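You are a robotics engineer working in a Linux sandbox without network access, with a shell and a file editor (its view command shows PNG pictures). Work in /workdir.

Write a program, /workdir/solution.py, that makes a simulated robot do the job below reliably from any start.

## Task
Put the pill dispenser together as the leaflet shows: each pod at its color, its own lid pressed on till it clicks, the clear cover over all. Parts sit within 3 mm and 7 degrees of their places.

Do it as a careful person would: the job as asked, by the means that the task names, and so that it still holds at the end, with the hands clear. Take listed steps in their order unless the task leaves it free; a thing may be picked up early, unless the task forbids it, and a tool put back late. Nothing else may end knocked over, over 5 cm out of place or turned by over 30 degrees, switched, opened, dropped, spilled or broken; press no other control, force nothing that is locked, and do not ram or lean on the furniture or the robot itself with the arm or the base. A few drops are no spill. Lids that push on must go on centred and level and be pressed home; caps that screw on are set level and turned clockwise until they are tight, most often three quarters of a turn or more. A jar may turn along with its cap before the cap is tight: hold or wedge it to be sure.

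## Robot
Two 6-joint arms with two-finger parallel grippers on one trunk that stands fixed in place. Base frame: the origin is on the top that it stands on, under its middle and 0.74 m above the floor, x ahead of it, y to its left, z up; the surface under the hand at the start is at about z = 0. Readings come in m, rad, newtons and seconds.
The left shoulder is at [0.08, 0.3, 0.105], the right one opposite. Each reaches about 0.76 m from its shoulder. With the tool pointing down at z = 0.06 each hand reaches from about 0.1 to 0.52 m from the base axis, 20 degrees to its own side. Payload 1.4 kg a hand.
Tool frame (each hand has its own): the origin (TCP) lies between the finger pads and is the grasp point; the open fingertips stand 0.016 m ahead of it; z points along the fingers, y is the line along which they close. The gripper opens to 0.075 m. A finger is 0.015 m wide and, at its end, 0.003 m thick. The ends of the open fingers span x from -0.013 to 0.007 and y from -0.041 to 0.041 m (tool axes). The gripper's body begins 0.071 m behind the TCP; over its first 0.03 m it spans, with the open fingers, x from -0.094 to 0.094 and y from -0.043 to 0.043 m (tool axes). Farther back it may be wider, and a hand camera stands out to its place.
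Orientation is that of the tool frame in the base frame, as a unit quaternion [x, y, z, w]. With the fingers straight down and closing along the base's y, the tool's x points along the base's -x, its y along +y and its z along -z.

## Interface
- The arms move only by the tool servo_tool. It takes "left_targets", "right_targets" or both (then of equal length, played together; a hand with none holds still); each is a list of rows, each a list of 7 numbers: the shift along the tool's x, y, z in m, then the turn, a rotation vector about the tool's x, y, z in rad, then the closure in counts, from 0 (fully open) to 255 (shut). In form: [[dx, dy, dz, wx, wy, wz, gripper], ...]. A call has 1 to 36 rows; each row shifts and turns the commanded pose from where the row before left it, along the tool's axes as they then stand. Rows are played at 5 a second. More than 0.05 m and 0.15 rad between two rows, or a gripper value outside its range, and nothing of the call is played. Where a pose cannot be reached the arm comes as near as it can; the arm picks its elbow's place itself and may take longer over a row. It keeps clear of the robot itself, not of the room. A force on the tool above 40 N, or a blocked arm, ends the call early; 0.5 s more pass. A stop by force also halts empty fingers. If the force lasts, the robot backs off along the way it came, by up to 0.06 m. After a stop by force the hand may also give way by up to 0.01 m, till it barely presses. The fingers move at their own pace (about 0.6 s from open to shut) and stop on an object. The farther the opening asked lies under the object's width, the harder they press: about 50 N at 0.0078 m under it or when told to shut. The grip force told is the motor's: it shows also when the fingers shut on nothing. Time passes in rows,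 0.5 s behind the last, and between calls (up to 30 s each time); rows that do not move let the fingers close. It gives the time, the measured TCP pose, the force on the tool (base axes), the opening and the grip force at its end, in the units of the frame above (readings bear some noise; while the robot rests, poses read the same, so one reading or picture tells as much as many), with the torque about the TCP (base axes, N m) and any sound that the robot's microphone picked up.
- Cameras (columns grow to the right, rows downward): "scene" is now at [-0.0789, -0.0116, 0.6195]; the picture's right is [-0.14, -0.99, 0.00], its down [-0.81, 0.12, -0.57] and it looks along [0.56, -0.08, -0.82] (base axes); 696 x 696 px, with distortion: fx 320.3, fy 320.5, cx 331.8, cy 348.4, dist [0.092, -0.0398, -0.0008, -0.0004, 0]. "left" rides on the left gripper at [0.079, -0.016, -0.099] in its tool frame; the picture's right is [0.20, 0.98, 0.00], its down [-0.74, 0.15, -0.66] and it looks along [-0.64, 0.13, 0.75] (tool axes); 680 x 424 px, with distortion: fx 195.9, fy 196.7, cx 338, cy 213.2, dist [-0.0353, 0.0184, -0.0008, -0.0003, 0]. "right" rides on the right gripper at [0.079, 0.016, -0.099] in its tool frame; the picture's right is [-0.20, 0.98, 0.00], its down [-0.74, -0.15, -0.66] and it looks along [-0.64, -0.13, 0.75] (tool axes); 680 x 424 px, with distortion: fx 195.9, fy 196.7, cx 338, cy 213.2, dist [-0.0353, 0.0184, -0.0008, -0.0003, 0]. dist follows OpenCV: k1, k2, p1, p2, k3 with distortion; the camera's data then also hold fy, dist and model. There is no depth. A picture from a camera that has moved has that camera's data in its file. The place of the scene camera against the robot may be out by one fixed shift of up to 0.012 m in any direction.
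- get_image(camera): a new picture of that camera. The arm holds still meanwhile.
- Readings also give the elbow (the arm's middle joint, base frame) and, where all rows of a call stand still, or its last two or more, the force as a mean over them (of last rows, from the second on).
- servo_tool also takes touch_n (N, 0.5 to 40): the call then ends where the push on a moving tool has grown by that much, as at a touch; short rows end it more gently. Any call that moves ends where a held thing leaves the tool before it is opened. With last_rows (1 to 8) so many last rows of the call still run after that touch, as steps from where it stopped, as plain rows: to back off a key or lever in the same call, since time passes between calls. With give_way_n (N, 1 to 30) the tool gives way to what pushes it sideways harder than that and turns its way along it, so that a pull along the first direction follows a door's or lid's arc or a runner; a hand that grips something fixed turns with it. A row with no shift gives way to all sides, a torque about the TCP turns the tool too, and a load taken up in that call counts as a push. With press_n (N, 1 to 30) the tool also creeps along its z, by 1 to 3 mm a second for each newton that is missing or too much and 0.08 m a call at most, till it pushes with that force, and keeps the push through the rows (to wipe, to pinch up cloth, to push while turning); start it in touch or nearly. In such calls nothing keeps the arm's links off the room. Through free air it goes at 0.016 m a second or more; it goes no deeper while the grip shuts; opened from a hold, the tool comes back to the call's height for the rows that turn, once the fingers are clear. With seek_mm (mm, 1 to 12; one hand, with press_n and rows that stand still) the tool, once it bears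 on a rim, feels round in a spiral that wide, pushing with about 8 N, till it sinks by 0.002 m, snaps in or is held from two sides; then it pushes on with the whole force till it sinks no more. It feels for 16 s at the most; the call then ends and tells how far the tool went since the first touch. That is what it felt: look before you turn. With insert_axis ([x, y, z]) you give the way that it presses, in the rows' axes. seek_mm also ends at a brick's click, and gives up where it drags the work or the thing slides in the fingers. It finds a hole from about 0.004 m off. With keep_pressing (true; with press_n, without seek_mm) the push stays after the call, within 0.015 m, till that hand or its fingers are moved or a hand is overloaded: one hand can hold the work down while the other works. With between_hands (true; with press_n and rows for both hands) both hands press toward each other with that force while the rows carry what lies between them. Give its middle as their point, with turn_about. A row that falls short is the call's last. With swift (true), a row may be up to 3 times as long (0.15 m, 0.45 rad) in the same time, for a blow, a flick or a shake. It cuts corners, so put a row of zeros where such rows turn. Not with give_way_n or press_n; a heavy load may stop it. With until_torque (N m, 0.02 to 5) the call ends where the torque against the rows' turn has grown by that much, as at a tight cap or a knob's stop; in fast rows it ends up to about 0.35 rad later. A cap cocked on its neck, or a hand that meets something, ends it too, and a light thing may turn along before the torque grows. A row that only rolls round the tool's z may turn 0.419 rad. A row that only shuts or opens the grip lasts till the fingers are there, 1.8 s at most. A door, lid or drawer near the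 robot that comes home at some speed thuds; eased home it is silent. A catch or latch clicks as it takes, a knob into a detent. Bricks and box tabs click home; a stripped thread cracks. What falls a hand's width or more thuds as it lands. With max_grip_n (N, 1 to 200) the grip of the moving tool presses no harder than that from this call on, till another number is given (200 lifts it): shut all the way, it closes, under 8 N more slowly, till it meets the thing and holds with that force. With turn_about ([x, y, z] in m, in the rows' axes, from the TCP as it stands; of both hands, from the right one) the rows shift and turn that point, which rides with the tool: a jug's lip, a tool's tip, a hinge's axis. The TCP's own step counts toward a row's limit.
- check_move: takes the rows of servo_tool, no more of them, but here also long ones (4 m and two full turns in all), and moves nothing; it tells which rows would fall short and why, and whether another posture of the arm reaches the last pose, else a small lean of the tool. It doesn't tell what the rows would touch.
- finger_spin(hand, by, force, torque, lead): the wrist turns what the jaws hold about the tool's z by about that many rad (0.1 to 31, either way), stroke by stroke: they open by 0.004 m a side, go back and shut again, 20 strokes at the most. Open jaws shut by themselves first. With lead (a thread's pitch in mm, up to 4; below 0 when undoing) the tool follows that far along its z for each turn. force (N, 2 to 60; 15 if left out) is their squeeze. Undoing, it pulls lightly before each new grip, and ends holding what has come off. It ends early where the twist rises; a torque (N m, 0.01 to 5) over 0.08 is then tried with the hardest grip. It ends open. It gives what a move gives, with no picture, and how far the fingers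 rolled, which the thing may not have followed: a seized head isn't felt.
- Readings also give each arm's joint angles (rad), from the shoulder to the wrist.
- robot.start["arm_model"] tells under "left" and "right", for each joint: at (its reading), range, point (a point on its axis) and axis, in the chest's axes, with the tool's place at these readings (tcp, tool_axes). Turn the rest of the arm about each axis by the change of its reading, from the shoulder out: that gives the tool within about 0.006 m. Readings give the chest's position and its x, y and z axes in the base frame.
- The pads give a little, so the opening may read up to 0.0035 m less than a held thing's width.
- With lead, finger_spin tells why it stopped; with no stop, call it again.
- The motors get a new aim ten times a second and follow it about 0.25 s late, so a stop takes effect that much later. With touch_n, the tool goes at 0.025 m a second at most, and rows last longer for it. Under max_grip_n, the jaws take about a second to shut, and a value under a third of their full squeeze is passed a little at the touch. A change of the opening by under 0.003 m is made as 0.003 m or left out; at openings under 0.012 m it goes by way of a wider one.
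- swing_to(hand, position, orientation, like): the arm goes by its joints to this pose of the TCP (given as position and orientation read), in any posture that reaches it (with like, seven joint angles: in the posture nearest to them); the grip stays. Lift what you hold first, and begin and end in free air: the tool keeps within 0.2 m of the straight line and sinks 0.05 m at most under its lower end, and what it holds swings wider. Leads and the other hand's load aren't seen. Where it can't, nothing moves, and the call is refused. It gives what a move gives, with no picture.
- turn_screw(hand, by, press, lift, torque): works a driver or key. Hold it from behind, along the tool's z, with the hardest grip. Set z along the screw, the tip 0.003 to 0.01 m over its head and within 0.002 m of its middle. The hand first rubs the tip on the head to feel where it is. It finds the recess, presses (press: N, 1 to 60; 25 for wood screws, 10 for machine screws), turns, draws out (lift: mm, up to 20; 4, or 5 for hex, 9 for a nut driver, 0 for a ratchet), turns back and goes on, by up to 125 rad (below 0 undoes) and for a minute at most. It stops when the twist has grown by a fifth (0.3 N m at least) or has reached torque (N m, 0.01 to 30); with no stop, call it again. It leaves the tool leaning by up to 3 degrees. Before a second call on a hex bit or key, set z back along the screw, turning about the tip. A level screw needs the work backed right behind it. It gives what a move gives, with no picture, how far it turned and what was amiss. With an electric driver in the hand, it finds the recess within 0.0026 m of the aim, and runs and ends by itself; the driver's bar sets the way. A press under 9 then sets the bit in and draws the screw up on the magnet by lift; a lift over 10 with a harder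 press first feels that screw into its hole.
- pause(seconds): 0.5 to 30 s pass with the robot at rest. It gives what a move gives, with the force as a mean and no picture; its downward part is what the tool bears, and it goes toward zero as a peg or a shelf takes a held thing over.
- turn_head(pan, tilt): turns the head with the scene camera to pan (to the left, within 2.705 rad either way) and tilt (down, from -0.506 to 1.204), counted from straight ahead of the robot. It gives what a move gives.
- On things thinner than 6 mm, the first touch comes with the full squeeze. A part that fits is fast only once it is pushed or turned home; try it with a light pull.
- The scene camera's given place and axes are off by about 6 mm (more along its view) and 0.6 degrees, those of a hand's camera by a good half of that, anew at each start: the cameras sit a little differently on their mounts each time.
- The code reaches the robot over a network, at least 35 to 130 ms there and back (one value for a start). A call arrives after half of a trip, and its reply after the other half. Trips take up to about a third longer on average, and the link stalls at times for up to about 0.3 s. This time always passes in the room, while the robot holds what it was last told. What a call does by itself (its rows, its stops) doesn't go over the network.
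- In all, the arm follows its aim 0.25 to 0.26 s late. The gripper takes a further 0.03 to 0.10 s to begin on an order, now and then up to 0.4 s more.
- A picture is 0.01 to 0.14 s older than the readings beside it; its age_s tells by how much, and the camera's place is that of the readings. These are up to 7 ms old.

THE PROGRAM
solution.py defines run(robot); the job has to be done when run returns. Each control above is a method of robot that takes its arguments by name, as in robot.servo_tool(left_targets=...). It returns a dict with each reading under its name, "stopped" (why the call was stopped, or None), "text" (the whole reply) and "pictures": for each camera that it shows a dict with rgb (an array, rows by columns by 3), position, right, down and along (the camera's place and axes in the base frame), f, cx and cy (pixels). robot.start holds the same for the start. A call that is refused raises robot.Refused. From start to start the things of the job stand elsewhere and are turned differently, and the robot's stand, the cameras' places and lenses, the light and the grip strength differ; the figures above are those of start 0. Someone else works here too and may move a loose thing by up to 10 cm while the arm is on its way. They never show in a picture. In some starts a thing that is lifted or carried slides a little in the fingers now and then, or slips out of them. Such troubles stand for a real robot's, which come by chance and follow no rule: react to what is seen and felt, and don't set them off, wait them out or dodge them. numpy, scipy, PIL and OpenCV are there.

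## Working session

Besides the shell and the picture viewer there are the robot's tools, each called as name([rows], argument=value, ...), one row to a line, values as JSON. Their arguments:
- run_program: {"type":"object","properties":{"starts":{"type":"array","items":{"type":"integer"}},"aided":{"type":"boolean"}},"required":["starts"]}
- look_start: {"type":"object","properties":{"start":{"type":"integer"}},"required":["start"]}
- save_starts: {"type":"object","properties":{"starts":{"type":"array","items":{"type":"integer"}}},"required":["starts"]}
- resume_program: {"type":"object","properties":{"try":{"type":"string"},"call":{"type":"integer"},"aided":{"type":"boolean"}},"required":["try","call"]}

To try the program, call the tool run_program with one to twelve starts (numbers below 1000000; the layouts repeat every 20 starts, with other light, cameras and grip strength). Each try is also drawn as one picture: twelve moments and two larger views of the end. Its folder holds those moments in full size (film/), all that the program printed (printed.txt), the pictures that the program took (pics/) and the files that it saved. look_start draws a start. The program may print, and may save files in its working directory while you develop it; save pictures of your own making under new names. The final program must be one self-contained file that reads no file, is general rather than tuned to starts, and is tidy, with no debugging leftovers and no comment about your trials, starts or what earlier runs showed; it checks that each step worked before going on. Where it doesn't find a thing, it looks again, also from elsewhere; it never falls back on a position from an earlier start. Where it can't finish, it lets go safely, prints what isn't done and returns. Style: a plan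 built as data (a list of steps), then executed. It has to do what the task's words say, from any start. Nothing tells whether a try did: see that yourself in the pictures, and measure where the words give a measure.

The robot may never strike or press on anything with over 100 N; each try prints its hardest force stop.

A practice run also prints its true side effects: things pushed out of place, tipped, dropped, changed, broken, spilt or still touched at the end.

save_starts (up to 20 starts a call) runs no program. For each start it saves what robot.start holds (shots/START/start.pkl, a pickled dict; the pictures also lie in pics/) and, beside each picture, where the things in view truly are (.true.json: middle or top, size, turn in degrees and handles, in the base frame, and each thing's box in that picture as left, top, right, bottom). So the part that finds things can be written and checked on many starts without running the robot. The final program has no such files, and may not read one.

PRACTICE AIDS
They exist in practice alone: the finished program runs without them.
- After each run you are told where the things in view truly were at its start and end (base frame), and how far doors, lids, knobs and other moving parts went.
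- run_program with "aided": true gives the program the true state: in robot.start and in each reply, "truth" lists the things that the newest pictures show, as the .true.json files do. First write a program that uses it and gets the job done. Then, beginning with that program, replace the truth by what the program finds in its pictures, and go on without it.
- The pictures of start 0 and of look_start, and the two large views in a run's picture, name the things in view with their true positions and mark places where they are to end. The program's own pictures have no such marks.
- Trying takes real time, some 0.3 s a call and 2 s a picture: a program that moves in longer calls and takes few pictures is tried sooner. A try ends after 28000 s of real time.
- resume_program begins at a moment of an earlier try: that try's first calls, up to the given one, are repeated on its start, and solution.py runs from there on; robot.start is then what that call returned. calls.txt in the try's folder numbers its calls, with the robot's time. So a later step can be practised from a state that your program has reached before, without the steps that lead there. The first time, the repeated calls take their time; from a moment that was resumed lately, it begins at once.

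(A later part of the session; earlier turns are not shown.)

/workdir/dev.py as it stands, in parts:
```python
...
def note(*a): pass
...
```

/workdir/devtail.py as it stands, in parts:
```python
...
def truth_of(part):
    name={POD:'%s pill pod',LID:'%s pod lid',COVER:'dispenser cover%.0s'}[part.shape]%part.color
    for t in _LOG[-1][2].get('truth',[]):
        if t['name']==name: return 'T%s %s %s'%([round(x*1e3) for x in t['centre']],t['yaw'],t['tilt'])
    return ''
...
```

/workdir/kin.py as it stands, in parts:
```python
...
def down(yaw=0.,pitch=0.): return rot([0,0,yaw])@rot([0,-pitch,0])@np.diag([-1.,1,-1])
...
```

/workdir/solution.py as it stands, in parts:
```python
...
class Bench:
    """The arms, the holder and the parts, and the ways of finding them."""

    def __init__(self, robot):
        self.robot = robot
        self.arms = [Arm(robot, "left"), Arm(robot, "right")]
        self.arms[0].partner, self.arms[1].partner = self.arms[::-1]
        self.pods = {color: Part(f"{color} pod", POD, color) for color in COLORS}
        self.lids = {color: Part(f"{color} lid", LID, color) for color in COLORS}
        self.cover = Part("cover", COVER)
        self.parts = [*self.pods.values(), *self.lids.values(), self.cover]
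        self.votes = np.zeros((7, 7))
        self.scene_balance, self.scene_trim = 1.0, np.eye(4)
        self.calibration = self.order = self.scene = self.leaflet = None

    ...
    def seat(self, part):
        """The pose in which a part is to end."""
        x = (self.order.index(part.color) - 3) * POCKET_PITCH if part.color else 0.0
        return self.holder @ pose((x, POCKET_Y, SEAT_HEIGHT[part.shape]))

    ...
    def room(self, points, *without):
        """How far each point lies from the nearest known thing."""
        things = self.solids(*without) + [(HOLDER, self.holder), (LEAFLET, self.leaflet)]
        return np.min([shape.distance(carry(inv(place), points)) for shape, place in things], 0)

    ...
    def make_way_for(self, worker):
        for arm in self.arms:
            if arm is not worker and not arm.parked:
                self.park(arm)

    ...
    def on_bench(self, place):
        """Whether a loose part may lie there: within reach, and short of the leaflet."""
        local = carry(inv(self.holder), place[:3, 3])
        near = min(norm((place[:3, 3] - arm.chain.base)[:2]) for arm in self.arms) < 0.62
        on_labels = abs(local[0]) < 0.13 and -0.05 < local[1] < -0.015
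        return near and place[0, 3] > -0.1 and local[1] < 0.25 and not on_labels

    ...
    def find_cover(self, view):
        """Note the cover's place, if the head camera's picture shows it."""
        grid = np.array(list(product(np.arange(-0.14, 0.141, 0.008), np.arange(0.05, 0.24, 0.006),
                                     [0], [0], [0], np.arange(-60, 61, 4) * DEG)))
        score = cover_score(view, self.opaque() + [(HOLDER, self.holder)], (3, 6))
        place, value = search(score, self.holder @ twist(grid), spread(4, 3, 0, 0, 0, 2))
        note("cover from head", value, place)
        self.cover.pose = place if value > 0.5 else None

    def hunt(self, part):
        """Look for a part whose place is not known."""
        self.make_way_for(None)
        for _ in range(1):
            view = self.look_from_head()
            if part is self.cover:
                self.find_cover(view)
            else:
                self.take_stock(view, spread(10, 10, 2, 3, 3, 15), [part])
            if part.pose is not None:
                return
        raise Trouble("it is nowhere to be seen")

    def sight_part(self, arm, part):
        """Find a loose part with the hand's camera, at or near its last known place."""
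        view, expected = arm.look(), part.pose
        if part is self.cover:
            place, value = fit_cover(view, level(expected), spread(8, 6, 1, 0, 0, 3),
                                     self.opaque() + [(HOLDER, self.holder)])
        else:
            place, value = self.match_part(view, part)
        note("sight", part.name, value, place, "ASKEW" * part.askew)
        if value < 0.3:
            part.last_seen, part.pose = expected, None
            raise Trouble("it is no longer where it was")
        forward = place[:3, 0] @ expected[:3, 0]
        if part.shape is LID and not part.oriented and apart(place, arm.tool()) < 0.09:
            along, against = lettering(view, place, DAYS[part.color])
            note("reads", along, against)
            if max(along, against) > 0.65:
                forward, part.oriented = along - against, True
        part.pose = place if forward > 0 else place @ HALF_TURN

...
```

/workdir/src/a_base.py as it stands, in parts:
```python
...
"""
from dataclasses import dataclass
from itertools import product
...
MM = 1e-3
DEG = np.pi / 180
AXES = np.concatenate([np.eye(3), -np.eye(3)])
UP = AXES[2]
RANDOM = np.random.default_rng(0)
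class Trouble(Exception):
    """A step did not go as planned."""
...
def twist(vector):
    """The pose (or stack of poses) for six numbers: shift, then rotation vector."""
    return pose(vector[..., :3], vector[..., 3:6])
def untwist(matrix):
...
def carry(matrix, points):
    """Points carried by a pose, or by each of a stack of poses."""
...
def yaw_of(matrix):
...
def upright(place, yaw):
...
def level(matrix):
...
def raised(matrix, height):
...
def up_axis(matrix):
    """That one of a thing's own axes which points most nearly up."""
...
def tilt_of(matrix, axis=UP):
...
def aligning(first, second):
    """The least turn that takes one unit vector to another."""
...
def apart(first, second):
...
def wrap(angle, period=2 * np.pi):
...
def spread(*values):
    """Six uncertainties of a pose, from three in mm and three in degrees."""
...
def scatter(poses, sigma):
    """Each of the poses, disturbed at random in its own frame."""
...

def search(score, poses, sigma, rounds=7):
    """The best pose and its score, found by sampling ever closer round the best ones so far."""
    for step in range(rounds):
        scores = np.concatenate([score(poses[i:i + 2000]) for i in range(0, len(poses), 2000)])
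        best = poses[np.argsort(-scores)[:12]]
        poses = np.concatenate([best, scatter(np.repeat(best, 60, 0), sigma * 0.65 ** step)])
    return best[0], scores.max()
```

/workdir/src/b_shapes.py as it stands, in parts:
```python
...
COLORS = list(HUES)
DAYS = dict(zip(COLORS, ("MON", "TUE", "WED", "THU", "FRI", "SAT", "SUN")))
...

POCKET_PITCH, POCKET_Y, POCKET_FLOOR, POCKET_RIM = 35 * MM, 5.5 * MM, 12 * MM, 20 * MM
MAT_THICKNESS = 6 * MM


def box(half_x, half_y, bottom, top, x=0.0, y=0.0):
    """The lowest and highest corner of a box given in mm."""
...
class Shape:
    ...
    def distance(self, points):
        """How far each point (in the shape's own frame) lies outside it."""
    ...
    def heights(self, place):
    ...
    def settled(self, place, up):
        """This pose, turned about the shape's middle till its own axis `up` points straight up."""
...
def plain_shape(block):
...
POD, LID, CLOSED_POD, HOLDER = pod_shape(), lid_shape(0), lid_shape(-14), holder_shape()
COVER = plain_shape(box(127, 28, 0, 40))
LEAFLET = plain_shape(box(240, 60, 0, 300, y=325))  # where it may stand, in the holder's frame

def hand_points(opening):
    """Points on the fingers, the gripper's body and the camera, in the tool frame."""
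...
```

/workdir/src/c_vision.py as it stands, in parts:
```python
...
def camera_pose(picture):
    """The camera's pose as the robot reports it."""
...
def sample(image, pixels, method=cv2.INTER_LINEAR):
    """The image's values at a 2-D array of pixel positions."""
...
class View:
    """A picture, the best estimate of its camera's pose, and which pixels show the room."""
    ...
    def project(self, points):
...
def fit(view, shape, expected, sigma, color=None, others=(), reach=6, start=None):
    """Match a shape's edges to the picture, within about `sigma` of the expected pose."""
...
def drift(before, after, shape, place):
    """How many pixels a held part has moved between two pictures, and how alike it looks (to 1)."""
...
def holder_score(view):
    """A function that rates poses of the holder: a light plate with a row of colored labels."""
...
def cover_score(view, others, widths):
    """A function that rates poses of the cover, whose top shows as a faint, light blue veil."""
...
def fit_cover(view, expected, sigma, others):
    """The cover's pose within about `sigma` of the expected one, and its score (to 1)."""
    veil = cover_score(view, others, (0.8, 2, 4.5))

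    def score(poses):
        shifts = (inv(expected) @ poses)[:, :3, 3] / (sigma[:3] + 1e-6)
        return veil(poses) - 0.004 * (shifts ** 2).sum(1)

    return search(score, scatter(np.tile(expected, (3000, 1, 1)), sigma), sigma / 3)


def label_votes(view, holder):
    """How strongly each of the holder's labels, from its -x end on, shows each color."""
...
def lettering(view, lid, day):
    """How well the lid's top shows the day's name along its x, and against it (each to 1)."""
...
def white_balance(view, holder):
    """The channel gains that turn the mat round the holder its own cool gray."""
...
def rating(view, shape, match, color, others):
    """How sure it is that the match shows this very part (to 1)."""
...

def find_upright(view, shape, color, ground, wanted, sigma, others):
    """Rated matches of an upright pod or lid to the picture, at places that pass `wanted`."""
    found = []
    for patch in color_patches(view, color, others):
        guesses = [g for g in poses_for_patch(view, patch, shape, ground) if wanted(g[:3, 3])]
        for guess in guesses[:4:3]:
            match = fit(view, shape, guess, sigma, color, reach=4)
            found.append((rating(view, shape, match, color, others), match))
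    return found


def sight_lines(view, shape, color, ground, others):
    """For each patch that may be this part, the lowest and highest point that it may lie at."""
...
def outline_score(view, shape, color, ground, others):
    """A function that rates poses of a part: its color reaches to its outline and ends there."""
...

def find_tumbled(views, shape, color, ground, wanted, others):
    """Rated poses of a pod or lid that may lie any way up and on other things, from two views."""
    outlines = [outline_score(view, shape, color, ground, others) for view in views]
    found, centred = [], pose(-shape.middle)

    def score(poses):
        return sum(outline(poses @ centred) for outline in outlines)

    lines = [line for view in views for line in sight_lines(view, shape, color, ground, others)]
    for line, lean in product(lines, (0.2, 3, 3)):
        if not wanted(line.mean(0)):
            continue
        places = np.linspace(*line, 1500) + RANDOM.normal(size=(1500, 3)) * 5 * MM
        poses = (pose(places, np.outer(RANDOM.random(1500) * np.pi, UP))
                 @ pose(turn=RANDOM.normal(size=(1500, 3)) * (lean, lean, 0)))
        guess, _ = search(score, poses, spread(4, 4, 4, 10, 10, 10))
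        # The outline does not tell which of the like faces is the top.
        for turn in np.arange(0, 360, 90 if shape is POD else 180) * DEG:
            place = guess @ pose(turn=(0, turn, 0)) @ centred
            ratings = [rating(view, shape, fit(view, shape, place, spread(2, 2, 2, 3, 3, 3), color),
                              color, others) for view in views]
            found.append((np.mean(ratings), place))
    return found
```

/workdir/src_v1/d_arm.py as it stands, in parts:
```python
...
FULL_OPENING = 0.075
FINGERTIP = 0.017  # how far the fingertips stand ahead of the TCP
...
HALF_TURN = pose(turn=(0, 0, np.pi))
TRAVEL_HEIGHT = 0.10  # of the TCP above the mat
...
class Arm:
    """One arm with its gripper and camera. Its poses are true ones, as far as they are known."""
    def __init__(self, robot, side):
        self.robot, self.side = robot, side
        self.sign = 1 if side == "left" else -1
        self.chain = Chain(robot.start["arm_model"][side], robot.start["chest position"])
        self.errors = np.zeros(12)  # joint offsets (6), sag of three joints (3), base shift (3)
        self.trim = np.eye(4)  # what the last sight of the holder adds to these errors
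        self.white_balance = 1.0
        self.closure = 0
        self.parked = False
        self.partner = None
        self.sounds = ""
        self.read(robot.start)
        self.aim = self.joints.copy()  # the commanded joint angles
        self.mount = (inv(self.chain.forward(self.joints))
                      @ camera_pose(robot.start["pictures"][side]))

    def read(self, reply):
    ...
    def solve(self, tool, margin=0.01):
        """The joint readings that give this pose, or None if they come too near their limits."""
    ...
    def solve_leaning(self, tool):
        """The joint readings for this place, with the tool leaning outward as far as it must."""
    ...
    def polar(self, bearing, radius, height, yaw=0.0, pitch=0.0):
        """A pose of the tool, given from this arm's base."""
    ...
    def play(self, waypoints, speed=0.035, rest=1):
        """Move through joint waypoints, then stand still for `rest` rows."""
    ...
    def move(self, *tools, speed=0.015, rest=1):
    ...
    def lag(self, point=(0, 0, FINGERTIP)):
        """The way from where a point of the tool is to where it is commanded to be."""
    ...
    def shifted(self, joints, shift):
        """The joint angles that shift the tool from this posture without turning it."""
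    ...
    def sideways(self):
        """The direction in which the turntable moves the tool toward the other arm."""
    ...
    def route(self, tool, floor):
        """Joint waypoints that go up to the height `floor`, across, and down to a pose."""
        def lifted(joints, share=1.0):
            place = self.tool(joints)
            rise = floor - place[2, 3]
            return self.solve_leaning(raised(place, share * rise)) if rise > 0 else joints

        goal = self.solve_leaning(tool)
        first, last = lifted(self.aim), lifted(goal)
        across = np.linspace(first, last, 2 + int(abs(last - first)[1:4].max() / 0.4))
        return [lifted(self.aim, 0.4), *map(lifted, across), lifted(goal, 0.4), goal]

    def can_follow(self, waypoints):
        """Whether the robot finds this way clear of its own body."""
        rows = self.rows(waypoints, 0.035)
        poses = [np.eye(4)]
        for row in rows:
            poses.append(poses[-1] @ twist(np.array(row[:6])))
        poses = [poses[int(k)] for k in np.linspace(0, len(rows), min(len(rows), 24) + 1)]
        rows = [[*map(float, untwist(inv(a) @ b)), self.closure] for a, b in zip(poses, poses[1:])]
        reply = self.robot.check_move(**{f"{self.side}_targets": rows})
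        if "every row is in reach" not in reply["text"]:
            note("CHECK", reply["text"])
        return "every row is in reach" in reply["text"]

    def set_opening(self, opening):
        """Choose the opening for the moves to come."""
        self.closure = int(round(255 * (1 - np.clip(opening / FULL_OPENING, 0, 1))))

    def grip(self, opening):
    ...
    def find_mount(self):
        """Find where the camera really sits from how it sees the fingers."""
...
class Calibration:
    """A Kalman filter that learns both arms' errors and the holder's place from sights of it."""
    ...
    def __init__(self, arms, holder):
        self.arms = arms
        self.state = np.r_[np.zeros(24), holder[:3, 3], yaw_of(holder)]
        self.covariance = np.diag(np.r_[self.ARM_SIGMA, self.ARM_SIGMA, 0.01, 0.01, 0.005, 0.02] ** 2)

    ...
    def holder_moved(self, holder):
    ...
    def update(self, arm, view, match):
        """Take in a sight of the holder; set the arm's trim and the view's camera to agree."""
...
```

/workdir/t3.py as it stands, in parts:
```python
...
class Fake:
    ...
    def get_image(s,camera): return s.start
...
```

View /workdir/v/o.png

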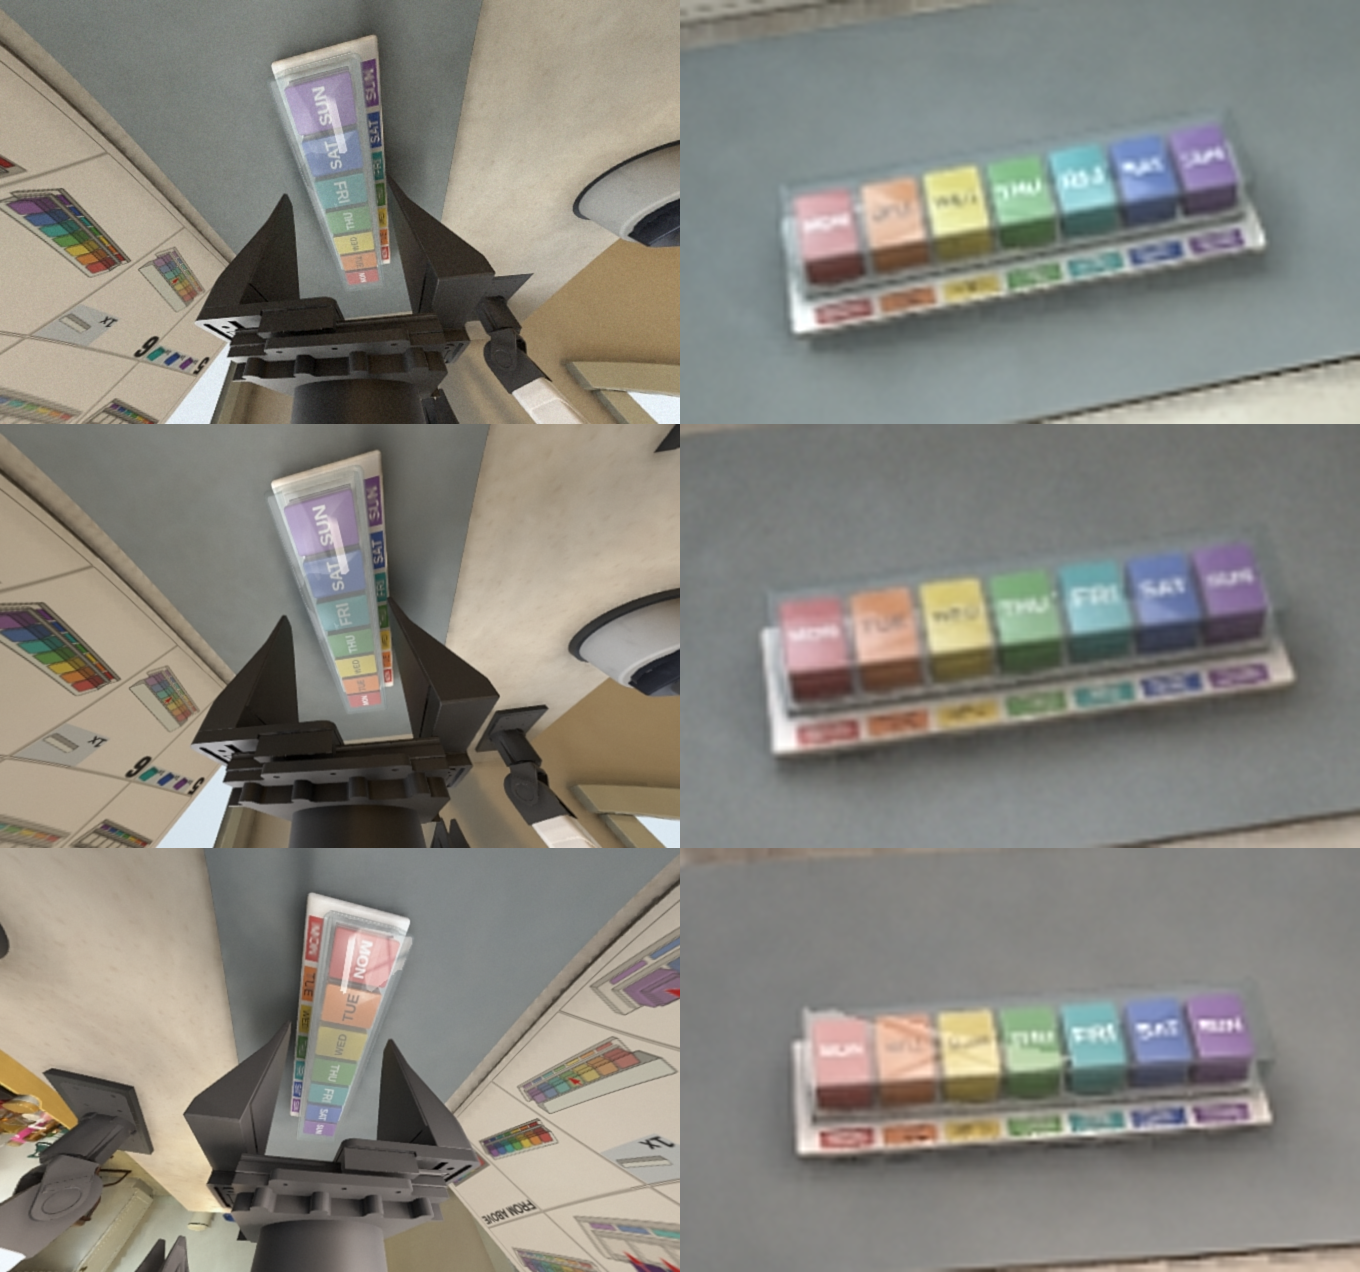

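```bash
cd /workdir && python3 - <<'EOF'
import pickle,glob,re,collections
C=collections.Counter()
for f in sorted(glob.glob('runs/*/log.pkl')):
    try: d=pickle.load(open(f,'rb')); log=d[1]
    except Exception as e: continue
    try:
      for n,k,o in log:
        if n in('servo_tool','swing_to'):
            for l in o['text'].split('\n'):
                if not re.match(r'(left|right)_|t:|chest|head|truth',l): C[n+': '+re.sub(r'[\d.]+','#',l)[:300]]+=1
    except Exception as e: print(f,e)
for k,v in C.most_common(14): print(v,k)
EOF
grep -rh "reach" runs/00[1-4]*/printed.txt | cut -c1-400 | head -5; du -sh runs
```

```text
runs/003_start0/log.pkl too many values to unpack (expected 3)
runs/004_start0/log.pkl too many values to unpack (expected 3)
runs/005_start0/log.pkl too many values to unpack (expected 3)
1763 servo_tool: left joints allow a turn about the tool's z of: [#, -#]
1690 servo_tool: right joints allow a turn about the tool's z of: [#, -#]
47 servo_tool: heard: snap
38 servo_tool: stops so far: #, the hardest at # N
12 servo_tool: right joints allow a turn about the tool's z of: [#, #]
11 servo_tool: stopped in row # (left hand): it sank and bears again, or is held from two sides; the commanded pose is now the measured one
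11 servo_tool: left joints allow a turn about the tool's z of: [#, #]
9 servo_tool: the left tool went since the first touch: [#, -#, #]
6 servo_tool: stopped in row # (right hand): it sank and bears again, or is held from two sides; the commanded pose is now the measured one
4 servo_tool: the left tool went since the first touch: [#, -#, -#]
3 servo_tool: the right tool went since the first touch: [-#, -#, -#]
3 servo_tool: the right tool went since the first touch: [#, -#, -#]
3 servo_tool: the left tool went since the first touch: [-#, #, #]
3 servo_tool: the left tool went since the first touch: [#, #, -#]
{'stopped': None, 'text': 'left hand would fall short: row 1 (row 1: joint 4 at its end (1 is at the shoulder); short by 0.091 m and 0.0 rad; no clear posture reaches the last pose from here; it does with the tool turned by [-0.524, -0.07, 0.0] rad about the base axes)', 'left hand would fall short': 'row 1 (row 1: joint 4 at its end (1 is at the shoulder); short by 0.091 m and 0.0 rad; no clear p
{'stopped': None, 'text': "left hand would fall short: row 1 (row 1: the arm would meet the robot's body; short by 0.17 m and 0.0 rad; no clear posture reaches the last pose from here; it does with the tool turned by [0.157, 0.209, 0.0] rad about the base axes)", 'left hand would fall short': "row 1 (row 1: the arm would meet the robot's body; short by 0.17 m and 0.0 rad; no clear posture reaches 
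2.7G	runs
```

```bash
cd /workdir && cat > src/e_bench.py <<'EOF'


# ---------------------------------------------------------------- knowing where things are

SEAT_HEIGHT = {POD: 12 * MM, LID: 34 * MM, COVER: 12 * MM}
PARKING_BEARINGS = (0.6, -0.5)  # outward from straight ahead; each shows what the other hides


@dataclass(eq=False)
class Part:
    name: str
    shape: Shape
    color: str = None
    pose: np.ndarray = None  # where it lies loose, if that is known
    last_seen: np.ndarray = None  # where to begin looking for it otherwise
    askew: bool = False  # it may not rest flat on the bench, so it has to be set down there first
    laid_flat: bool = False
    oriented: bool = False  # the pose tells which way round the name on a lid reads
    seated: bool = False

    def lose(self, last_seen):
        self.pose, self.last_seen = None, last_seen
        self.seated = self.oriented = self.laid_flat = False

    def resting(self, up=None):
        """Its pose if it lay flat, with `up` or else with its present top side up."""
        return self.shape.settled(self.pose, up_axis(self.pose) if up is None else up)


class Bench:
    """The arms, the holder and the parts, and the ways of finding them."""

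    def __init__(self, robot):
        self.robot = robot
        self.arms = [Arm(robot, "left"), Arm(robot, "right")]
        self.arms[0].partner, self.arms[1].partner = self.arms[::-1]
        self.pods = {color: Part(f"{color} pod", POD, color) for color in COLORS}
        self.lids = {color: Part(f"{color} lid", LID, color) for color in COLORS}
        self.cover = Part("cover", COVER)
        self.parts = [*self.pods.values(), *self.lids.values(), self.cover]
        self.scene_balance, self.scene_trim = 1.0, np.eye(4)
        self.calibration = self.order = self.scene = self.layout = self.cover_place = None

    @property
    def holder(self):
        return self.calibration.holder

    @property
    def ground(self):
        return self.holder[2, 3] if self.calibration else 0.0

    def seat(self, part):
        """The pose in which a part is to end."""
        x = (self.order.index(part.color) - 3) * POCKET_PITCH if part.color else 0.0
        return self.holder @ pose((x, POCKET_Y, SEAT_HEIGHT[part.shape]))

    def beneath(self, part):
        """The parts that have to be seated before this one."""
        return {POD: [], LID: [self.pods.get(part.color)], COVER: self.parts[:-1]}[part.shape]

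    def solids(self, parts):
        """Shapes and poses of those of these parts whose places are known."""
        return [(part.shape, self.seat(part) if part.seated else part.pose) for part in parts
                if part.seated or part.pose is not None]

    def opaque(self, *without):
        return self.solids(part for part in self.parts if part.color and part not in without)

    def twin(self, part):
        return (self.lids if part.shape is POD else self.pods)[part.color]

    def lookalikes(self, part):
        """The other things of this part's color: its twin, and the label on the holder."""
        return self.solids([self.twin(part)]) + [(TAG, self.seat(self.pods[part.color]))]

    def room(self, points, without):
        """How far each point lies from the nearest known thing."""
        things = self.solids(part for part in self.parts if part is not without)
        things += [(HOLDER, self.holder), (LEAFLET, self.layout)]
        return np.min([shape.distance(carry(inv(place), points)) for shape, place in things], 0)

    def on_bench(self, point):
        """Whether a loose part may lie there: within reach, and short of the leaflet."""
        near = min(norm((point - arm.chain.base)[:2]) for arm in self.arms) < 0.62
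        return near and point[0] > -0.1 and carry(inv(self.layout), point)[1] < 0.25

    def off_holder(self, point):
        return self.on_bench(point) and HOLDER.distance(carry(inv(self.holder), point)) > 5 * MM

    def travel(self, arm, tool):
        arm.parked = None
        arm.play(arm.route(tool, self.ground + TRAVEL_HEIGHT))

    def make_way(self, worker=None, bearing=PARKING_BEARINGS[0]):
        """Park the arms, but for the one that is to work."""
        for arm in self.arms:
            if arm is not worker and arm.parked != bearing:
                self.travel(arm, arm.polar(arm.sign * bearing, 0.19, 0.14, pitch=0.1))
                arm.parked = bearing

    def hover_over(self, point, yaw=0.0):
        """Bring the nearer hand over a point, and return its arm."""
        arm = min(self.arms, key=lambda each: norm(point - each.chain.base))
        x, y, _ = point - arm.chain.base
        self.make_way(arm)
        arm.trim = np.eye(4)
        arm.set_opening(FULL_OPENING)
        self.travel(arm, arm.polar(np.arctan2(y, x), np.clip(np.hypot(x, y), 0.19, 0.45),
                                   self.ground + TRAVEL_HEIGHT, yaw))
        return arm

    def look_from_head(self, bearing=PARKING_BEARINGS[0]):
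        self.make_way(bearing=bearing)
        picture = self.robot.get_image(camera="scene")["pictures"]["scene"]
        return View(picture, self.scene_trim @ camera_pose(picture), self.scene_balance)

    def survey(self):
        """Find the holder, learn the arms' errors from it, and note where the parts lie."""
        self.make_way()
        for arm in self.arms:
            arm.find_mount()
        view, holder = self.find_holder()
        self.scene_balance = white_balance(view, holder)
        self.calibration = Calibration(self.arms, holder)
        votes = sum(self.calibrate(arm) for arm in self.arms[::-1])
        self.order = [COLORS[k] for k in linear_sum_assignment(-votes)[1]]
        note(self.order == COLORS, np.diag(votes) * 10)
        self.scene_trim, self.layout = self.holder @ inv(holder), self.holder
        self.scene = self.look_from_head()
        self.take_stock(self.scene)
        if any(part.pose is None for part in self.parts):
            self.take_stock(self.look_from_head(PARKING_BEARINGS[1]))
        note("missing", [part.name for part in self.parts if part.pose is None])

    def find_holder(self):
        """A view from the head that shows the holder, and the holder's pose."""
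        grid = twist(np.array(list(product(
            np.arange(0.12, 0.58, 0.015), np.arange(-0.46, 0.47, 0.02), [self.ground],
            [0], [0], np.arange(-160, -19, 8) * DEG))))
        for bearing in PARKING_BEARINGS:
            view = self.look_from_head(bearing)
            guess, _ = search(holder_score(view), grid, spread(10, 6, 0, 0, 0, 4))
            match = fit(view, HOLDER, guess, spread(8, 8, 5, 0.2, 0.2, 3), reach=4)
            note("holder from head", match.share, match.pose)
            if match.share > 0.3:
                return view, level(match.pose)
        raise Trouble("the holder is nowhere to be seen")

    def sight_holder(self, arm, view, hiding=(), tolerance=0.018):
        """Set the arm's pose right by the holder in its picture. False if that does not show."""
        others = self.opaque() + list(hiding)
        match = fit(view, HOLDER, self.holder, spread(4, 4, 4, 1.5, 1.5, 1.5), None, others, 8)
        if match.share < 0.6:
            tool, sigma = arm.tool(), spread(8, 8, 8, 5, 4, 3)
            swayed = scatter(np.tile(tool, (6000, 1, 1)), spread(10, 10, 8, 3, 3, 2))
            guess, _ = search(holder_score(view), swayed @ inv(tool) @ self.holder,
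                              spread(4, 4, 4, 2, 2, 1))
            match = max((fit(view, HOLDER, guess, sigma, None, others, reach)
                         for reach in (8, 12, 16)), key=lambda each: each.share)
            match = fit(view, HOLDER, match.pose, sigma, None, others, 5)
        note("holder", arm.side, match.share, match.count, inv(self.holder) @ match.pose)
        if match.share < 0.5 or match.count < 60 or apart(match.pose, self.holder) > tolerance:
            return False
        self.calibration.update(arm, view, match)
        return True

    def calibrate(self, arm):
        """Learn the arm's errors from sights of the holder; return its labels' votes for colors."""
        self.make_way(arm)
        x, y, _ = self.holder[:3, 3] - arm.chain.base
        bearing, radius = np.arctan2(y, x), np.clip(np.hypot(x, y) - 0.03, 0.24, 0.38)
        facing = np.clip(wrap(yaw_of(self.holder) + np.pi / 2 - bearing), -0.9, 0.9)
        along = facing - np.copysign(1.4, facing)
        votes = []
        for reach, yaw, pitch in ((radius, facing, 0), (radius, along, 0), (0.2, facing, 0.1),
                                  (radius - 0.06, (facing + along) / 2, 0.25)):
            self.travel(arm, arm.polar(bearing, reach, self.ground + TRAVEL_HEIGHT, yaw, pitch))
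            view = arm.look()
            if self.sight_holder(arm, view, tolerance=0.03 if votes else 0.06):
                if not votes:
                    arm.white_balance *= white_balance(view, self.holder)
                votes.append(label_votes(view, self.holder))
        note("errors", arm.errors * 1e3, self.holder)
        if len(votes) < 2:
            raise Trouble(f"the holder does not show to the {arm.side} hand's camera")
        return sum(votes)

    def take_stock(self, view):
        """Note the places of the parts not yet found that a view from the head shows."""
        for color in COLORS:
            pair = self.pods[color], self.lids[color]
            finds = [(value, part, match.pose) for part in pair if part.pose is None
                     for value, match in find_upright(view, part.shape, color, self.ground,
                                                      self.off_holder, spread(10, 10, 2, 3, 3, 15))]
            for value, part, place in sorted(finds, key=lambda find: -find[0]):
                vacant = all(apart(place, taken) > 0.02 for _, taken in self.solids(pair))
                if value > 0.3 and part.pose is None and vacant:
                    part.pose = place
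        if self.cover.pose is None:
            self.find_cover(view)

    def find_cover(self, view):
        """Note the cover's place, if a view from the head shows it standing on the bench."""
        grid = np.array(list(product(np.arange(-0.16, 0.161, 0.008), np.arange(-0.15, 0.25, 0.006),
                                     [0], [0], [0], np.arange(-60, 61, 4) * DEG)))
        score = cover_score(view, self.opaque() + [(HOLDER, self.holder)], (3, 6))
        place, value = search(score, self.layout @ twist(grid), spread(4, 3, 0, 0, 0, 2))
        note("cover from head", value, place)
        if value > 0.55:
            self.cover.pose = self.cover_place = place
        return value > 0.55

    def hunt(self, part):
        """Look for a pod or lid whose place is not known, however and wherever it may lie."""
        visited = []
        for lead in self.leads(part):
            if any(norm(lead - point) < 0.03 for point in visited):
                continue
            visited.append(lead)
            views = []
            for yaw in (-1.0, 1.0):
                arm = self.hover_over(lead, yaw)
                views.append(self.look_by_holder(arm))
            value, place = best_of(find_tumbled(
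                views, part.shape, part.color, self.ground, self.lookalikes(part),
                lambda point: self.on_bench(point) and norm((point - lead)[:2]) < 0.11))
            note("hunt", part.name, lead * 1e3, value, place, truth_of(part))
            if value > 0.25:
                part.pose, part.askew = place, True
                return
        self.twin(part).pose = None  # it may have been mistaken for its twin
        raise Trouble("it is nowhere to be seen")

    def leads(self, part):
        """Points worth a close look: where the part last was, then wherever its color shows."""
        if part.last_seen is not None:
            yield part.last_seen[:3, 3]
        for view in self.overviews():
            lines = sight_lines(view, part.shape, part.color, self.ground, self.lookalikes(part))
            yield from [low for low, _ in lines if self.on_bench(low)][:4]

    def overviews(self):
        for bearing in PARKING_BEARINGS:
            yield self.look_from_head(bearing)
        for arm, bearing in product(self.arms, (1.1, 0.4, -0.3, -1.0)):
            self.make_way(arm)
            self.travel(arm, arm.polar(arm.sign * bearing, 0.21, self.ground + 0.17))
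            yield arm.look()

    def look_by_holder(self, arm):
        """A view from the hand, set right by the holder if that is near."""
        view = arm.look()
        if HOLDER.distance(carry(inv(self.holder), arm.tool()[:3, 3])) < 0.11:
            self.sight_holder(arm, view)
        return view

    def sight_part(self, arm, part):
        """Find a loose part with the hand's camera, at or near its last known place."""
        expected = part.pose
        view = self.look_by_holder(arm) if part.askew else arm.look()
        if part is self.cover:
            value, place = (1.0, expected) if part.askew else fit_cover(
                view, expected, spread(8, 6, 1, 0, 0, 3), self.opaque() + [(HOLDER, self.holder)])
        elif part.askew:
            value, place = track(view, part.shape, part.color, expected, self.lookalikes(part))
        else:
            value, place = self.match_upright(view, part)
        note("sight", part.name, value, place, "ASKEW" * part.askew)
        if value < (0.2 if part.askew else 0.43):
            part.lose(expected)
            raise Trouble("it is no longer where it was")
        forward = np.trace((inv(expected) @ place)[:2, :2])
        if part.shape is LID and not part.askew:
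            along, against = lettering(view, place, DAYS[part.color])
            if max(along, against) > 0.65:
                forward, part.oriented = along - against, True
        part.pose = place if forward > 0 else place @ HALF_TURN

    def match_upright(self, view, part):
        """The rating and pose of the best match to a pod or lid near its last known place."""
        others = self.lookalikes(part)
        value, flat = best_of(find_upright(
            view, part.shape, part.color, part.pose[2, 3],
            lambda point: norm(point - part.pose[:3, 3]) < 0.14 and self.off_holder(point),
            spread(10, 10, 4, 0.3, 0.3, 15), others))
        if flat is None:
            return 0.0, None
        free = fit(view, part.shape, flat.pose, spread(4, 4, 3, 8, 8, 5), part.color)
        if not part.laid_flat and free.share > flat.share + 0.08 and tilt_of(free.pose) > 6 * DEG:
            value = rating(view, part.shape, free, part.color, others)
            part.askew = bool(value > 0.43)
            return value, free.pose
        return value, level(flat.pose)

    def shows_seated(self, arm, part):
        """Whether the hand's camera shows a pod or lid on its seat."""
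        view = arm.look()
        self.sight_holder(arm, view, [(part.shape, self.seat(part))])
        match = fit(view, CLOSED_POD if part.shape is LID else POD, self.seat(part),
                    spread(3, 3, 4, 5, 5, 4), part.color,
                    self.opaque(part, self.twin(part)) + [(HOLDER, self.holder)])
        off = inv(self.seat(part)) @ match.pose
        note("seated?", part.name, match.share, off, truth_of(part))
        slack = 2 if part.shape is LID else 1  # a lid's click has already told that it is home
        return (match.share > 0.55 and off[2, 3] < slack * 2.6 * MM
                and tilt_of(off) < slack * 6 * DEG)

    def check_seated(self, part, arm=None):
        """Look whether a pod or lid is on its seat: from where `arm` is, then from above."""
        if not (arm and self.shows_seated(arm, part)
                or self.shows_seated(self.hover_over(self.seat(part)[:3, 3]), part)):
            part.lose(self.seat(part))
            raise Trouble(f"the {part.name} is not on its seat")
        part.seated = True
EOF
cat > src/f_plan.py <<'EOF'


# ---------------------------------------------------------------- choosing grasps and ways

PITCHES = (-0.6, -0.45, -0.3, -0.15, 0, 0.08, 0.16, 0.24, 0.32, 0.4, 0.5, 0.6, 0.7)
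TURNING_PITCH = -0.72  # the hand clears the bench both at this pitch and a quarter turn on
RELAY_COST = 1.0  # of setting a part down on the way, against the costs of awkward grasps


@dataclass(eq=False)
class Grasp:
    arm: Arm
    tool: np.ndarray  # the tool's pose in the part's frame
    up: np.ndarray  # the part's axis that is to point up when it is let go
    width: float
    pitch: float
    lengthwise: bool  # whether the fingers stay clear of the neighbours at the part's seat
    cost: float
    opening: float = FULL_OPENING


def grasp_pose(shape, ups, closing, pitch, offset):
    """The tool's pose in a part's frame, leaning by `pitch` about the line along which it closes.

    The fingertips reach to just below the part's middle, whichever of `ups` points up.
    """
    tool = pose(shape.middle)
    tool[:3, :3] = np.transpose([np.cross(ups[0], closing), closing, -ups[0]])
    tool = tool @ pose((offset, 0, 0), (0, -pitch, 0)) @ pose((1 * MM, 0, 5 * MM - FINGERTIP))
    for up in ups:
        lowest = ((carry(tool, hand_points(0)[:16]) - shape.middle) @ up).min()
        tool = pose(-(lowest + 3 * MM) * up) @ tool
    return tool


def strain(arm, tool):
    """A cost for how near its limits the arm comes at and just above a pose; infinite past them."""
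    postures = [arm.solve(raised(tool, height)) for height in (0, 0.02)]
    if any(joints is None for joints in postures):
        return np.inf
    margin = abs(np.array(postures)[..., None] - arm.chain.limits).min((0, 2))
    stretch = max(0.0, 0.8 - postures[1][2])
    return 0.5 * np.clip(1 - margin / (0.1, 0.1, 0.1, 0.06, 0.1, 0.2), 0, 1).sum() + stretch


class Planner:
    """Chooses which arm takes a part how, and whether it is set down on the way to its seat."""

    def __init__(self, bench):
        self.bench = bench

    def all_grasps(self, shape, up):
        """The ways to take a part that lies with `up` on top; some turn it toward upright."""
        # The cover is taken toward one end, so that the hand's camera sees that end.
        offsets = (0.055, 0.07, 0.085) if shape is COVER else (0,)
        for arm, closing, pitch, offset in product(self.bench.arms, AXES[AXES @ up == 0],
                                                   (*PITCHES, TURNING_PITCH), offsets):
            width = np.ptp(shape.bounds @ closing)
            turned = np.cross(closing, up) if pitch == TURNING_PITCH else up
            if width < FULL_OPENING and (pitch in PITCHES or turned[2] > up[2]):
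                yield Grasp(arm, grasp_pose(shape, (up, turned), closing, pitch, offset), turned,
                            width, pitch, closing[1] != 0, abs(pitch) + 12 * (offset - offsets[0]))

    def grasps(self, part, place):
        """The ways to take the part where it rests at `place`, the best first."""
        found = []
        for grasp in self.all_grasps(part.shape, up_axis(place)):
            tool = place @ grasp.tool
            grasp.cost += strain(grasp.arm, tool)
            if grasp.cost < np.inf:
                options = []
                for spare, extra in ((0.019, 0), (0.013, 0.05), (0.009, 0.2)):
                    opening = grasp.width + spare
                    room = self.bench.room(carry(tool, hand_points(opening)), part)
                    crowding = 2.5 * max(0, 1 - room.min() / 0.007) ** 2 + 0.1 * (room == 0).sum()
                    options.append((extra + crowding, opening))
                extra, grasp.opening = min(options)
                grasp.cost += extra
                found.append(grasp)
        return sorted(found, key=lambda each: each.cost)

    def seats(self, part):
        """The poses in which the part may end: a lid's name is to read as the labels do."""
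        seat = self.bench.seat(part)
        return [seat] if part.oriented else [seat, seat @ HALF_TURN]

    def may_go_to(self, part, seat):
        fits = part.shape is COVER or not part.askew
        return fits and any(each[:3, 0] @ seat[:3, 0] > 0 for each in self.seats(part))

    @staticmethod
    def seating_cost(grasp, seat):
        if not grasp.lengthwise:
            return np.inf
        lean = abs(grasp.pitch)
        return strain(grasp.arm, seat @ grasp.tool) + lean + 8 * max(0, lean - 0.32)

    def free_spots(self, part):
        """Places where a part can be set down, as (cost, point): plain, and clear of all else."""
        bench, scene = self.bench, self.bench.scene
        points = carry(bench.layout, list(product(np.arange(-0.36, 0.37, 0.03),
                                                  np.arange(-0.255, 0.12, 0.03), [0])))
        soft = cv2.GaussianBlur(np.log(scene.gray + 10), (0, 0), 1)
        rough = cv2.morphologyEx(soft, cv2.MORPH_GRADIENT, np.ones((3, 3))) + 1 - scene.clear
        disc = [(x, y, 0) for x, y in product(np.arange(-0.028, 0.03, 0.004), repeat=2)
                if np.hypot(x, y) < 0.029]
        roughness = sample(rough, scene.project(points[:, None] + disc)).max(1)
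        room = bench.room(points, part)
        costs = 4 * np.maximum(roughness - 0.08, 0) + 15 * np.maximum(0.06 - room, 0)
        return [(cost, point) for cost, point, free in zip(costs, points, room)
                if free > 0.035 and point[0] > 0.1]

    def stopover(self, part, start, grasps):
        """The best pose to set down a part from `start`, for these grasps; None without room."""
        if part.shape is COVER:
            return self.bench.cover_place @ (np.eye(4) if (inv(self.bench.cover_place) @ start)[0, 0] > 0 else HALF_TURN)
        foot = np.r_[carry(start, part.shape.middle)[:2], part.shape.heights(start).min()]
        goal = self.bench.seat(part)[:3, 3]
        spots = [(cost + norm(point - foot) + norm(point - goal), point)
                 for cost, point in self.free_spots(part)
                 if all(0.16 < norm(point - grasp.arm.chain.base) < 0.42 for grasp in grasps)]
        best, lowest = None, np.inf
        for (base, point), turn in product(sorted(spots, key=lambda spot: spot[0])[:20],
                                           np.arange(-180, 180, 30) * DEG):
            place = upright(point, turn) @ pose(-foot) @ start
            cost = base + 0.02 * abs(turn) + sum(strain(g.arm, place @ g.tool) for g in grasps)
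            if cost < lowest:
                points = np.concatenate([carry(place @ g.tool, hand_points(0.06)) for g in grasps])
                cost += 2.5 * max(0, 1 - self.bench.room(points, part).min() / 0.012)
            if cost < lowest:
                best, lowest = place, cost
        return best

    def onward_grasp(self, part, grasp):
        """The grasp for the move that follows, once `grasp` has set the part down."""
        following = list(self.all_grasps(part.shape, grasp.up))
        if grasp.up[2] < 1:
            return next(g for g in following if g.arm is grasp.arm and g.pitch == TURNING_PITCH)
        return min(following, key=lambda g: min(self.seating_cost(g, s) for s in self.seats(part)))

    def moves(self, part, whim):
        """Yield (grasp, goal, whether that is the seat), the best first; `whim` shuffles them."""
        start, options = part.resting(), []
        for grasp in self.grasps(part, start):
            cost = grasp.cost + whim * RANDOM.random()
            for seat in self.seats(part):
                if self.may_go_to(part, seat):
                    turn = abs(yaw_of(inv(start) @ seat)) * (1 if part.shape is COVER else 0.03)
                    options.append((cost + self.seating_cost(grasp, seat) + turn, grasp, seat))
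            if part.shape is not COVER:
                options.append((cost + RELAY_COST * (3 - 2 * grasp.up[2]), grasp, None))
        for cost, grasp, seat in sorted(options, key=lambda option: option[0]):
            if seat is None:
                grasps = grasp, self.onward_grasp(part, grasp)
                place = self.stopover(part, part.resting(grasp.up), grasps)
                if place is not None:
                    yield grasp, place, False
            elif cost < np.inf:
                yield grasp, seat, True
EOF
cat > src/g_job.py <<'EOF'


# ---------------------------------------------------------------- the job

CLEAR_HEIGHT = {POD: 35 * MM, LID: 19 * MM, COVER: 46 * MM}  # over its seat, of its neighbours
AIM_HEIGHT = 12.5 * MM  # over its seat, just clear of the rim that it has to go in or over
RIM_GAP = {POD: 4.4 * MM, LID: 5.7 * MM, COVER: 5.5 * MM}  # a part that bears higher is on the rim
FULL_PUSH = {POD: 9, LID: 32, COVER: 9}  # N
GIVE = 0.12 * MM  # how far an arm bends per newton, unseen by its readings


def between_jaws(held, middle):
    """A part's pose in the tool frame once the jaws have centred it and turned it square."""
    axis = held[:3, :3] @ AXES[(AXES @ held[1, :3]).argmax()]
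    squared = aligning(axis, AXES[1]) @ held
    return pose(carry(held, middle) * (1, 0, 1) - carry(squared, middle)) @ squared


@dataclass
class Hold:
    """A part in the fingers."""
    arm: Arm
    part: Part
    grasp: Grasp
    held: np.ndarray  # the part's pose in the tool frame
    view: View = None  # the hand camera's picture from just after the fingers closed

    def pose(self):
        return self.arm.tool() @ self.held

    def tool_for(self, place, height=0.0):
        return raised(place, height) @ inv(self.held)

    def firm(self):
        if self.part.askew:
            return self.arm.opening > 6 * MM
        return abs(self.arm.opening + 1 * MM - self.grasp.width) < 3 * MM


class Job:
    """The steps of the plan. Each of them checks its outcome and raises Trouble if it is amiss."""

    def __init__(self, robot):
        self.bench = Bench(robot)
        self.planner = Planner(self.bench)
        self.hold = None

    def survey(self):
        if self.bench.scene is None:
            self.bench.survey()

    def fit_part(self, name):
        """Bring a part to its seat, trying again in other ways if something goes wrong."""
        bench = self.bench
        part = next(part for part in bench.parts if part.name == name)
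        moves = failures = 0
        while not part.seated:
            if bench.scene is None or not all(other.seated for other in bench.beneath(part)):
                raise Trouble("a step that it builds on is not done")
            if failures > 5 or moves > 20:
                raise Trouble("it could not be seated")
            try:
                moves += 1
                self.free_hands()
                if failures and part.laid_flat and part.shape is LID:
                    bench.check_seated(bench.twin(part))
                self.move_part(part, whim=0.3 * failures)
            except Trouble as trouble:
                note("TROUBLE", name, trouble)
                print(f"{name}: {trouble}")
                failures += 1

    def move_part(self, part, whim):
        """Take a part to its seat, or to a better place from which to go on."""
        bench = self.bench
        if part.pose is None and part is bench.cover:
            part.askew = False
            if not any(bench.find_cover(bench.look_from_head(b)) for b in PARKING_BEARINGS):
                return self.feel_cover()
        elif part.pose is None:
            bench.hunt(part)
        grasp, goal, direct = self.choose(part, whim)
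        if not self.approach(part, grasp) or direct and not self.planner.may_go_to(part, goal):
            return None
        self.pick(part, grasp, direct)
        if not direct:
            return self.set_down(goal)
        self.insert(np.eye(4) if goal[:3, 0] @ bench.holder[:3, 0] > 0 else HALF_TURN)
        return self.feel_cover() if part is bench.cover else bench.check_seated(part, grasp.arm)

    def choose(self, part, whim):
        """The best grasp that the robot's own body allows, its goal and whether that is the seat."""
        bench = self.bench
        for grasp, goal, direct in self.planner.moves(part, whim):
            bench.make_way(grasp.arm)
            tools = part.resting() @ grasp.tool, goal @ grasp.tool
            if all(grasp.arm.can_go_to(tool, bench.ground + TRAVEL_HEIGHT) for tool in tools):
                note('plan', part.name, grasp.arm.side, grasp.pitch, grasp.width, grasp.opening, grasp.cost, 'direct' if direct else goal)
                return grasp, goal, direct
        part.lose(part.pose)
        raise Trouble("it lies out of reach")

    def approach(self, part, grasp):
        """Bring the open hand just over the part. False if the part lies otherwise than planned."""
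        arm, planned = grasp.arm, part.resting()

        def above(margin):
            top = np.ptp(part.shape.heights(part.pose)) / 2 + 3 * MM
            return raised(part.resting() @ grasp.tool, top + margin)

        arm.trim = np.eye(4)
        arm.set_opening(grasp.opening)
        self.bench.travel(arm, above(0.03))
        for look in range(5):
            last = part.pose
            self.bench.sight_part(arm, part)
            change = untwist(inv(planned) @ part.resting())
            if norm(change[:3]) > 0.015 or norm(change[3:]) > 0.25:
                return False
            if look and apart(part.pose, last) < 4 * MM:
                break
            arm.move(above(0.009), speed=0.008)
        return True

    def pick(self, part, grasp, exactly):
        """Close the fingers on the part and lift it; note `exactly` how it sits in them if asked."""
        arm, target = grasp.arm, part.resting() @ grasp.tool
        arm.move(pose(0.6 * arm.lag()) @ target, speed=0.008)
        note("at grasp", inv(target) @ arm.tool(), arm.force)
        if arm.tool()[2, 3] - target[2, 3] > 4 * MM and arm.force[2] > 7:
            part.lose(part.pose)
            raise Trouble("a finger came down on something")
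        arm.grip(0)
        held = between_jaws(inv(arm.tool()) @ part.resting(), part.shape.middle)
        self.hold = hold = Hold(arm, part, grasp, held)
        note("gripped", arm.opening * 1e3, grasp.tool @ hold.held)
        part.pose = None
        if not hold.firm():
            raise Trouble("the fingers did not close on it squarely")
        if exactly and part.shape is not COVER:
            hold.view = arm.look()
            match = fit(hold.view, part.shape, hold.pose(), spread(2, 1, 0.3, 0.2, 0.3, 0.5),
                        part.color)
            note("held", match.share, inv(hold.pose()) @ match.pose, truth_of(part))
            if match.share < 0.35:
                raise Trouble("it does not show in the fingers as it should")
            hold.held = inv(arm.tool()) @ match.pose
        arm.move(raised(arm.tool(), 0.02), speed=0.008, rest=0)

    def take_aim(self):
        """Check the held part and sight the holder; return the way from the part to its seat."""
        hold, bench = self.hold, self.bench
        shape, view, hiding = hold.part.shape, hold.arm.look(), []
        if not hold.firm():
            raise Trouble("it has slipped from the fingers")
        if shape is not COVER:
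            taken = hold.view.camera @ inv(hold.arm.mount) @ hold.held
            shift, likeness = drift(hold.view, view, shape, taken)
            if abs(shift[1]) > 0.7 or likeness < 0.6: note("DRIFT", shift, likeness)
            if abs(shift[1]) > 1.5 or likeness < 0.3:
                raise Trouble("it has shifted in the fingers")
            hiding = [(shape, hold.pose())]
        if not bench.sight_holder(hold.arm, view, hiding):
            bench.calibration.holder_moved(bench.find_holder()[1])
            raise Trouble("the holder did not show where it was")
        note("miss", inv(bench.seat(hold.part)) @ hold.pose() @ (np.eye(4) if (inv(bench.holder) @ hold.pose())[0, 0] > 0 else HALF_TURN), truth_of(hold.part))
        return (bench.seat(hold.part) - hold.pose())[:3, 3]

    def insert(self, turn):
        """Put the held part on its seat, turned by `turn`, press it home and let go."""
        hold, bench = self.hold, self.bench
        arm, part = hold.arm, hold.part
        bench.travel(arm, hold.tool_for(bench.seat(part) @ turn, CLEAR_HEIGHT[part.shape]))
        self.take_aim()
        hover = arm.solve_leaning(pose(0.6 * arm.lag())
                                  @ hold.tool_for(bench.seat(part) @ turn, AIM_HEIGHT))
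        looks = landings = 0
        while looks < 8 and landings < 7:
            # Coming in the same way each time leaves the joints' play and friction the same.
            run_up = (9 * MM * UP - 4 * MM * arm.sideways(), 6 * MM * UP)
            arm.play([*(arm.shifted(hover, way) for way in run_up), hover], speed=0.004)
            miss = self.take_aim() + AIM_HEIGHT * UP
            miss[:2] += RANDOM.normal(size=2) * 0.3 * MM * np.clip(landings - 1, 0, 4)
            looks += 1
            if norm(miss[:2]) < (0.6 + 0.3 * looks) * MM:
                radial = miss - arm.sideways() * (arm.sideways() @ miss)
                if self.press(arm.shifted(hover, 0.5 * radial)):
                    return self.let_go()
                miss[:2] = self.take_aim()[:2]
                arm.play([hover], speed=0.005, rest=0)
                looks, landings = 0, landings + 1
            hover = arm.shifted(hover, miss * (0.75, 0.75, 0.5) * min(1, 2.5 / (looks + 0.5)))
        raise Trouble("it does not go onto its seat")

    def press(self, hover):
        """Lower the held part and press it home. False if it lands on the rim instead."""
        hold = self.hold
        arm, shape, seat = hold.arm, hold.part.shape, self.bench.seat(hold.part)
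        arm.sounds, depth = "", 2 * MM
        while depth < 36 * MM:
            arm.play([arm.shifted(hover, -(AIM_HEIGHT + depth) * UP)], speed=0.004)
            push = arm.force[2]
            gap = hold.pose()[2, 3] + GIVE * push - seat[2, 3]
            note("press", depth * 1e3, (inv(seat) @ hold.pose())[:3, 3] * 1e3, arm.force, arm.sounds)
            if shape is LID and ("snap" in arm.sounds or "click" in arm.sounds):
                return True
            if gap < -6 * MM or push > 7 and gap > RIM_GAP[shape]:
                return False
            if push > FULL_PUSH[shape]:
                return shape is not LID
            depth += 6 * MM if push < 18 else 3 * MM
        return False

    def feel_cover(self):
        """Touch the cover's top near two opposite corners, to feel whether it is right down."""
        bench, cover, gaps = self.bench, self.bench.cover, []
        for corner in ((-0.09, 0.014, 0.04), (0.09, -0.014, 0.04)):
            arm = bench.hover_over(carry(bench.seat(cover), corner))
            bench.look_by_holder(arm)
            top, tip = carry(bench.seat(cover), corner), carry(arm.tool(), (0, 0, FINGERTIP))
            arm.grip(0.012)
            on_top = pose(top - tip) @ arm.tool()
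            for height in np.arange(24, -17, -5) * MM:
                arm.move(raised(on_top, height), speed=0.005)
                if arm.force[2] > 8:
                    break
            gaps.append(carry(arm.tool(), (0, 0, FINGERTIP))[2] + GIVE * arm.force[2] - top[2])
        note("seated? cover 1", pose(np.r_[gaps, 0]), truth_of(cover))
        cover.seated = max(np.abs(gaps)) < 4 * MM
        if not cover.seated:
            if min(gaps) > -4 * MM:
                cover.pose, cover.askew = raised(bench.seat(cover), np.mean(gaps)), True
            raise Trouble("it is not right down on the holder")

    def let_go(self):
        """Ease off, open the fingers a little and draw them straight up."""
        hold, arm, here = self.hold, self.hold.arm, self.hold.arm.tool()
        arm.play([arm.joints])
        hold.part.lose(hold.pose())
        arm.grip(max(hold.grasp.width, arm.opening) + 0.014)
        self.hold = None
        arm.move(raised(here, 0.015), raised(here, 0.04), speed=0.01)

    def set_down(self, place):
        """Set the held part down on a free spot."""
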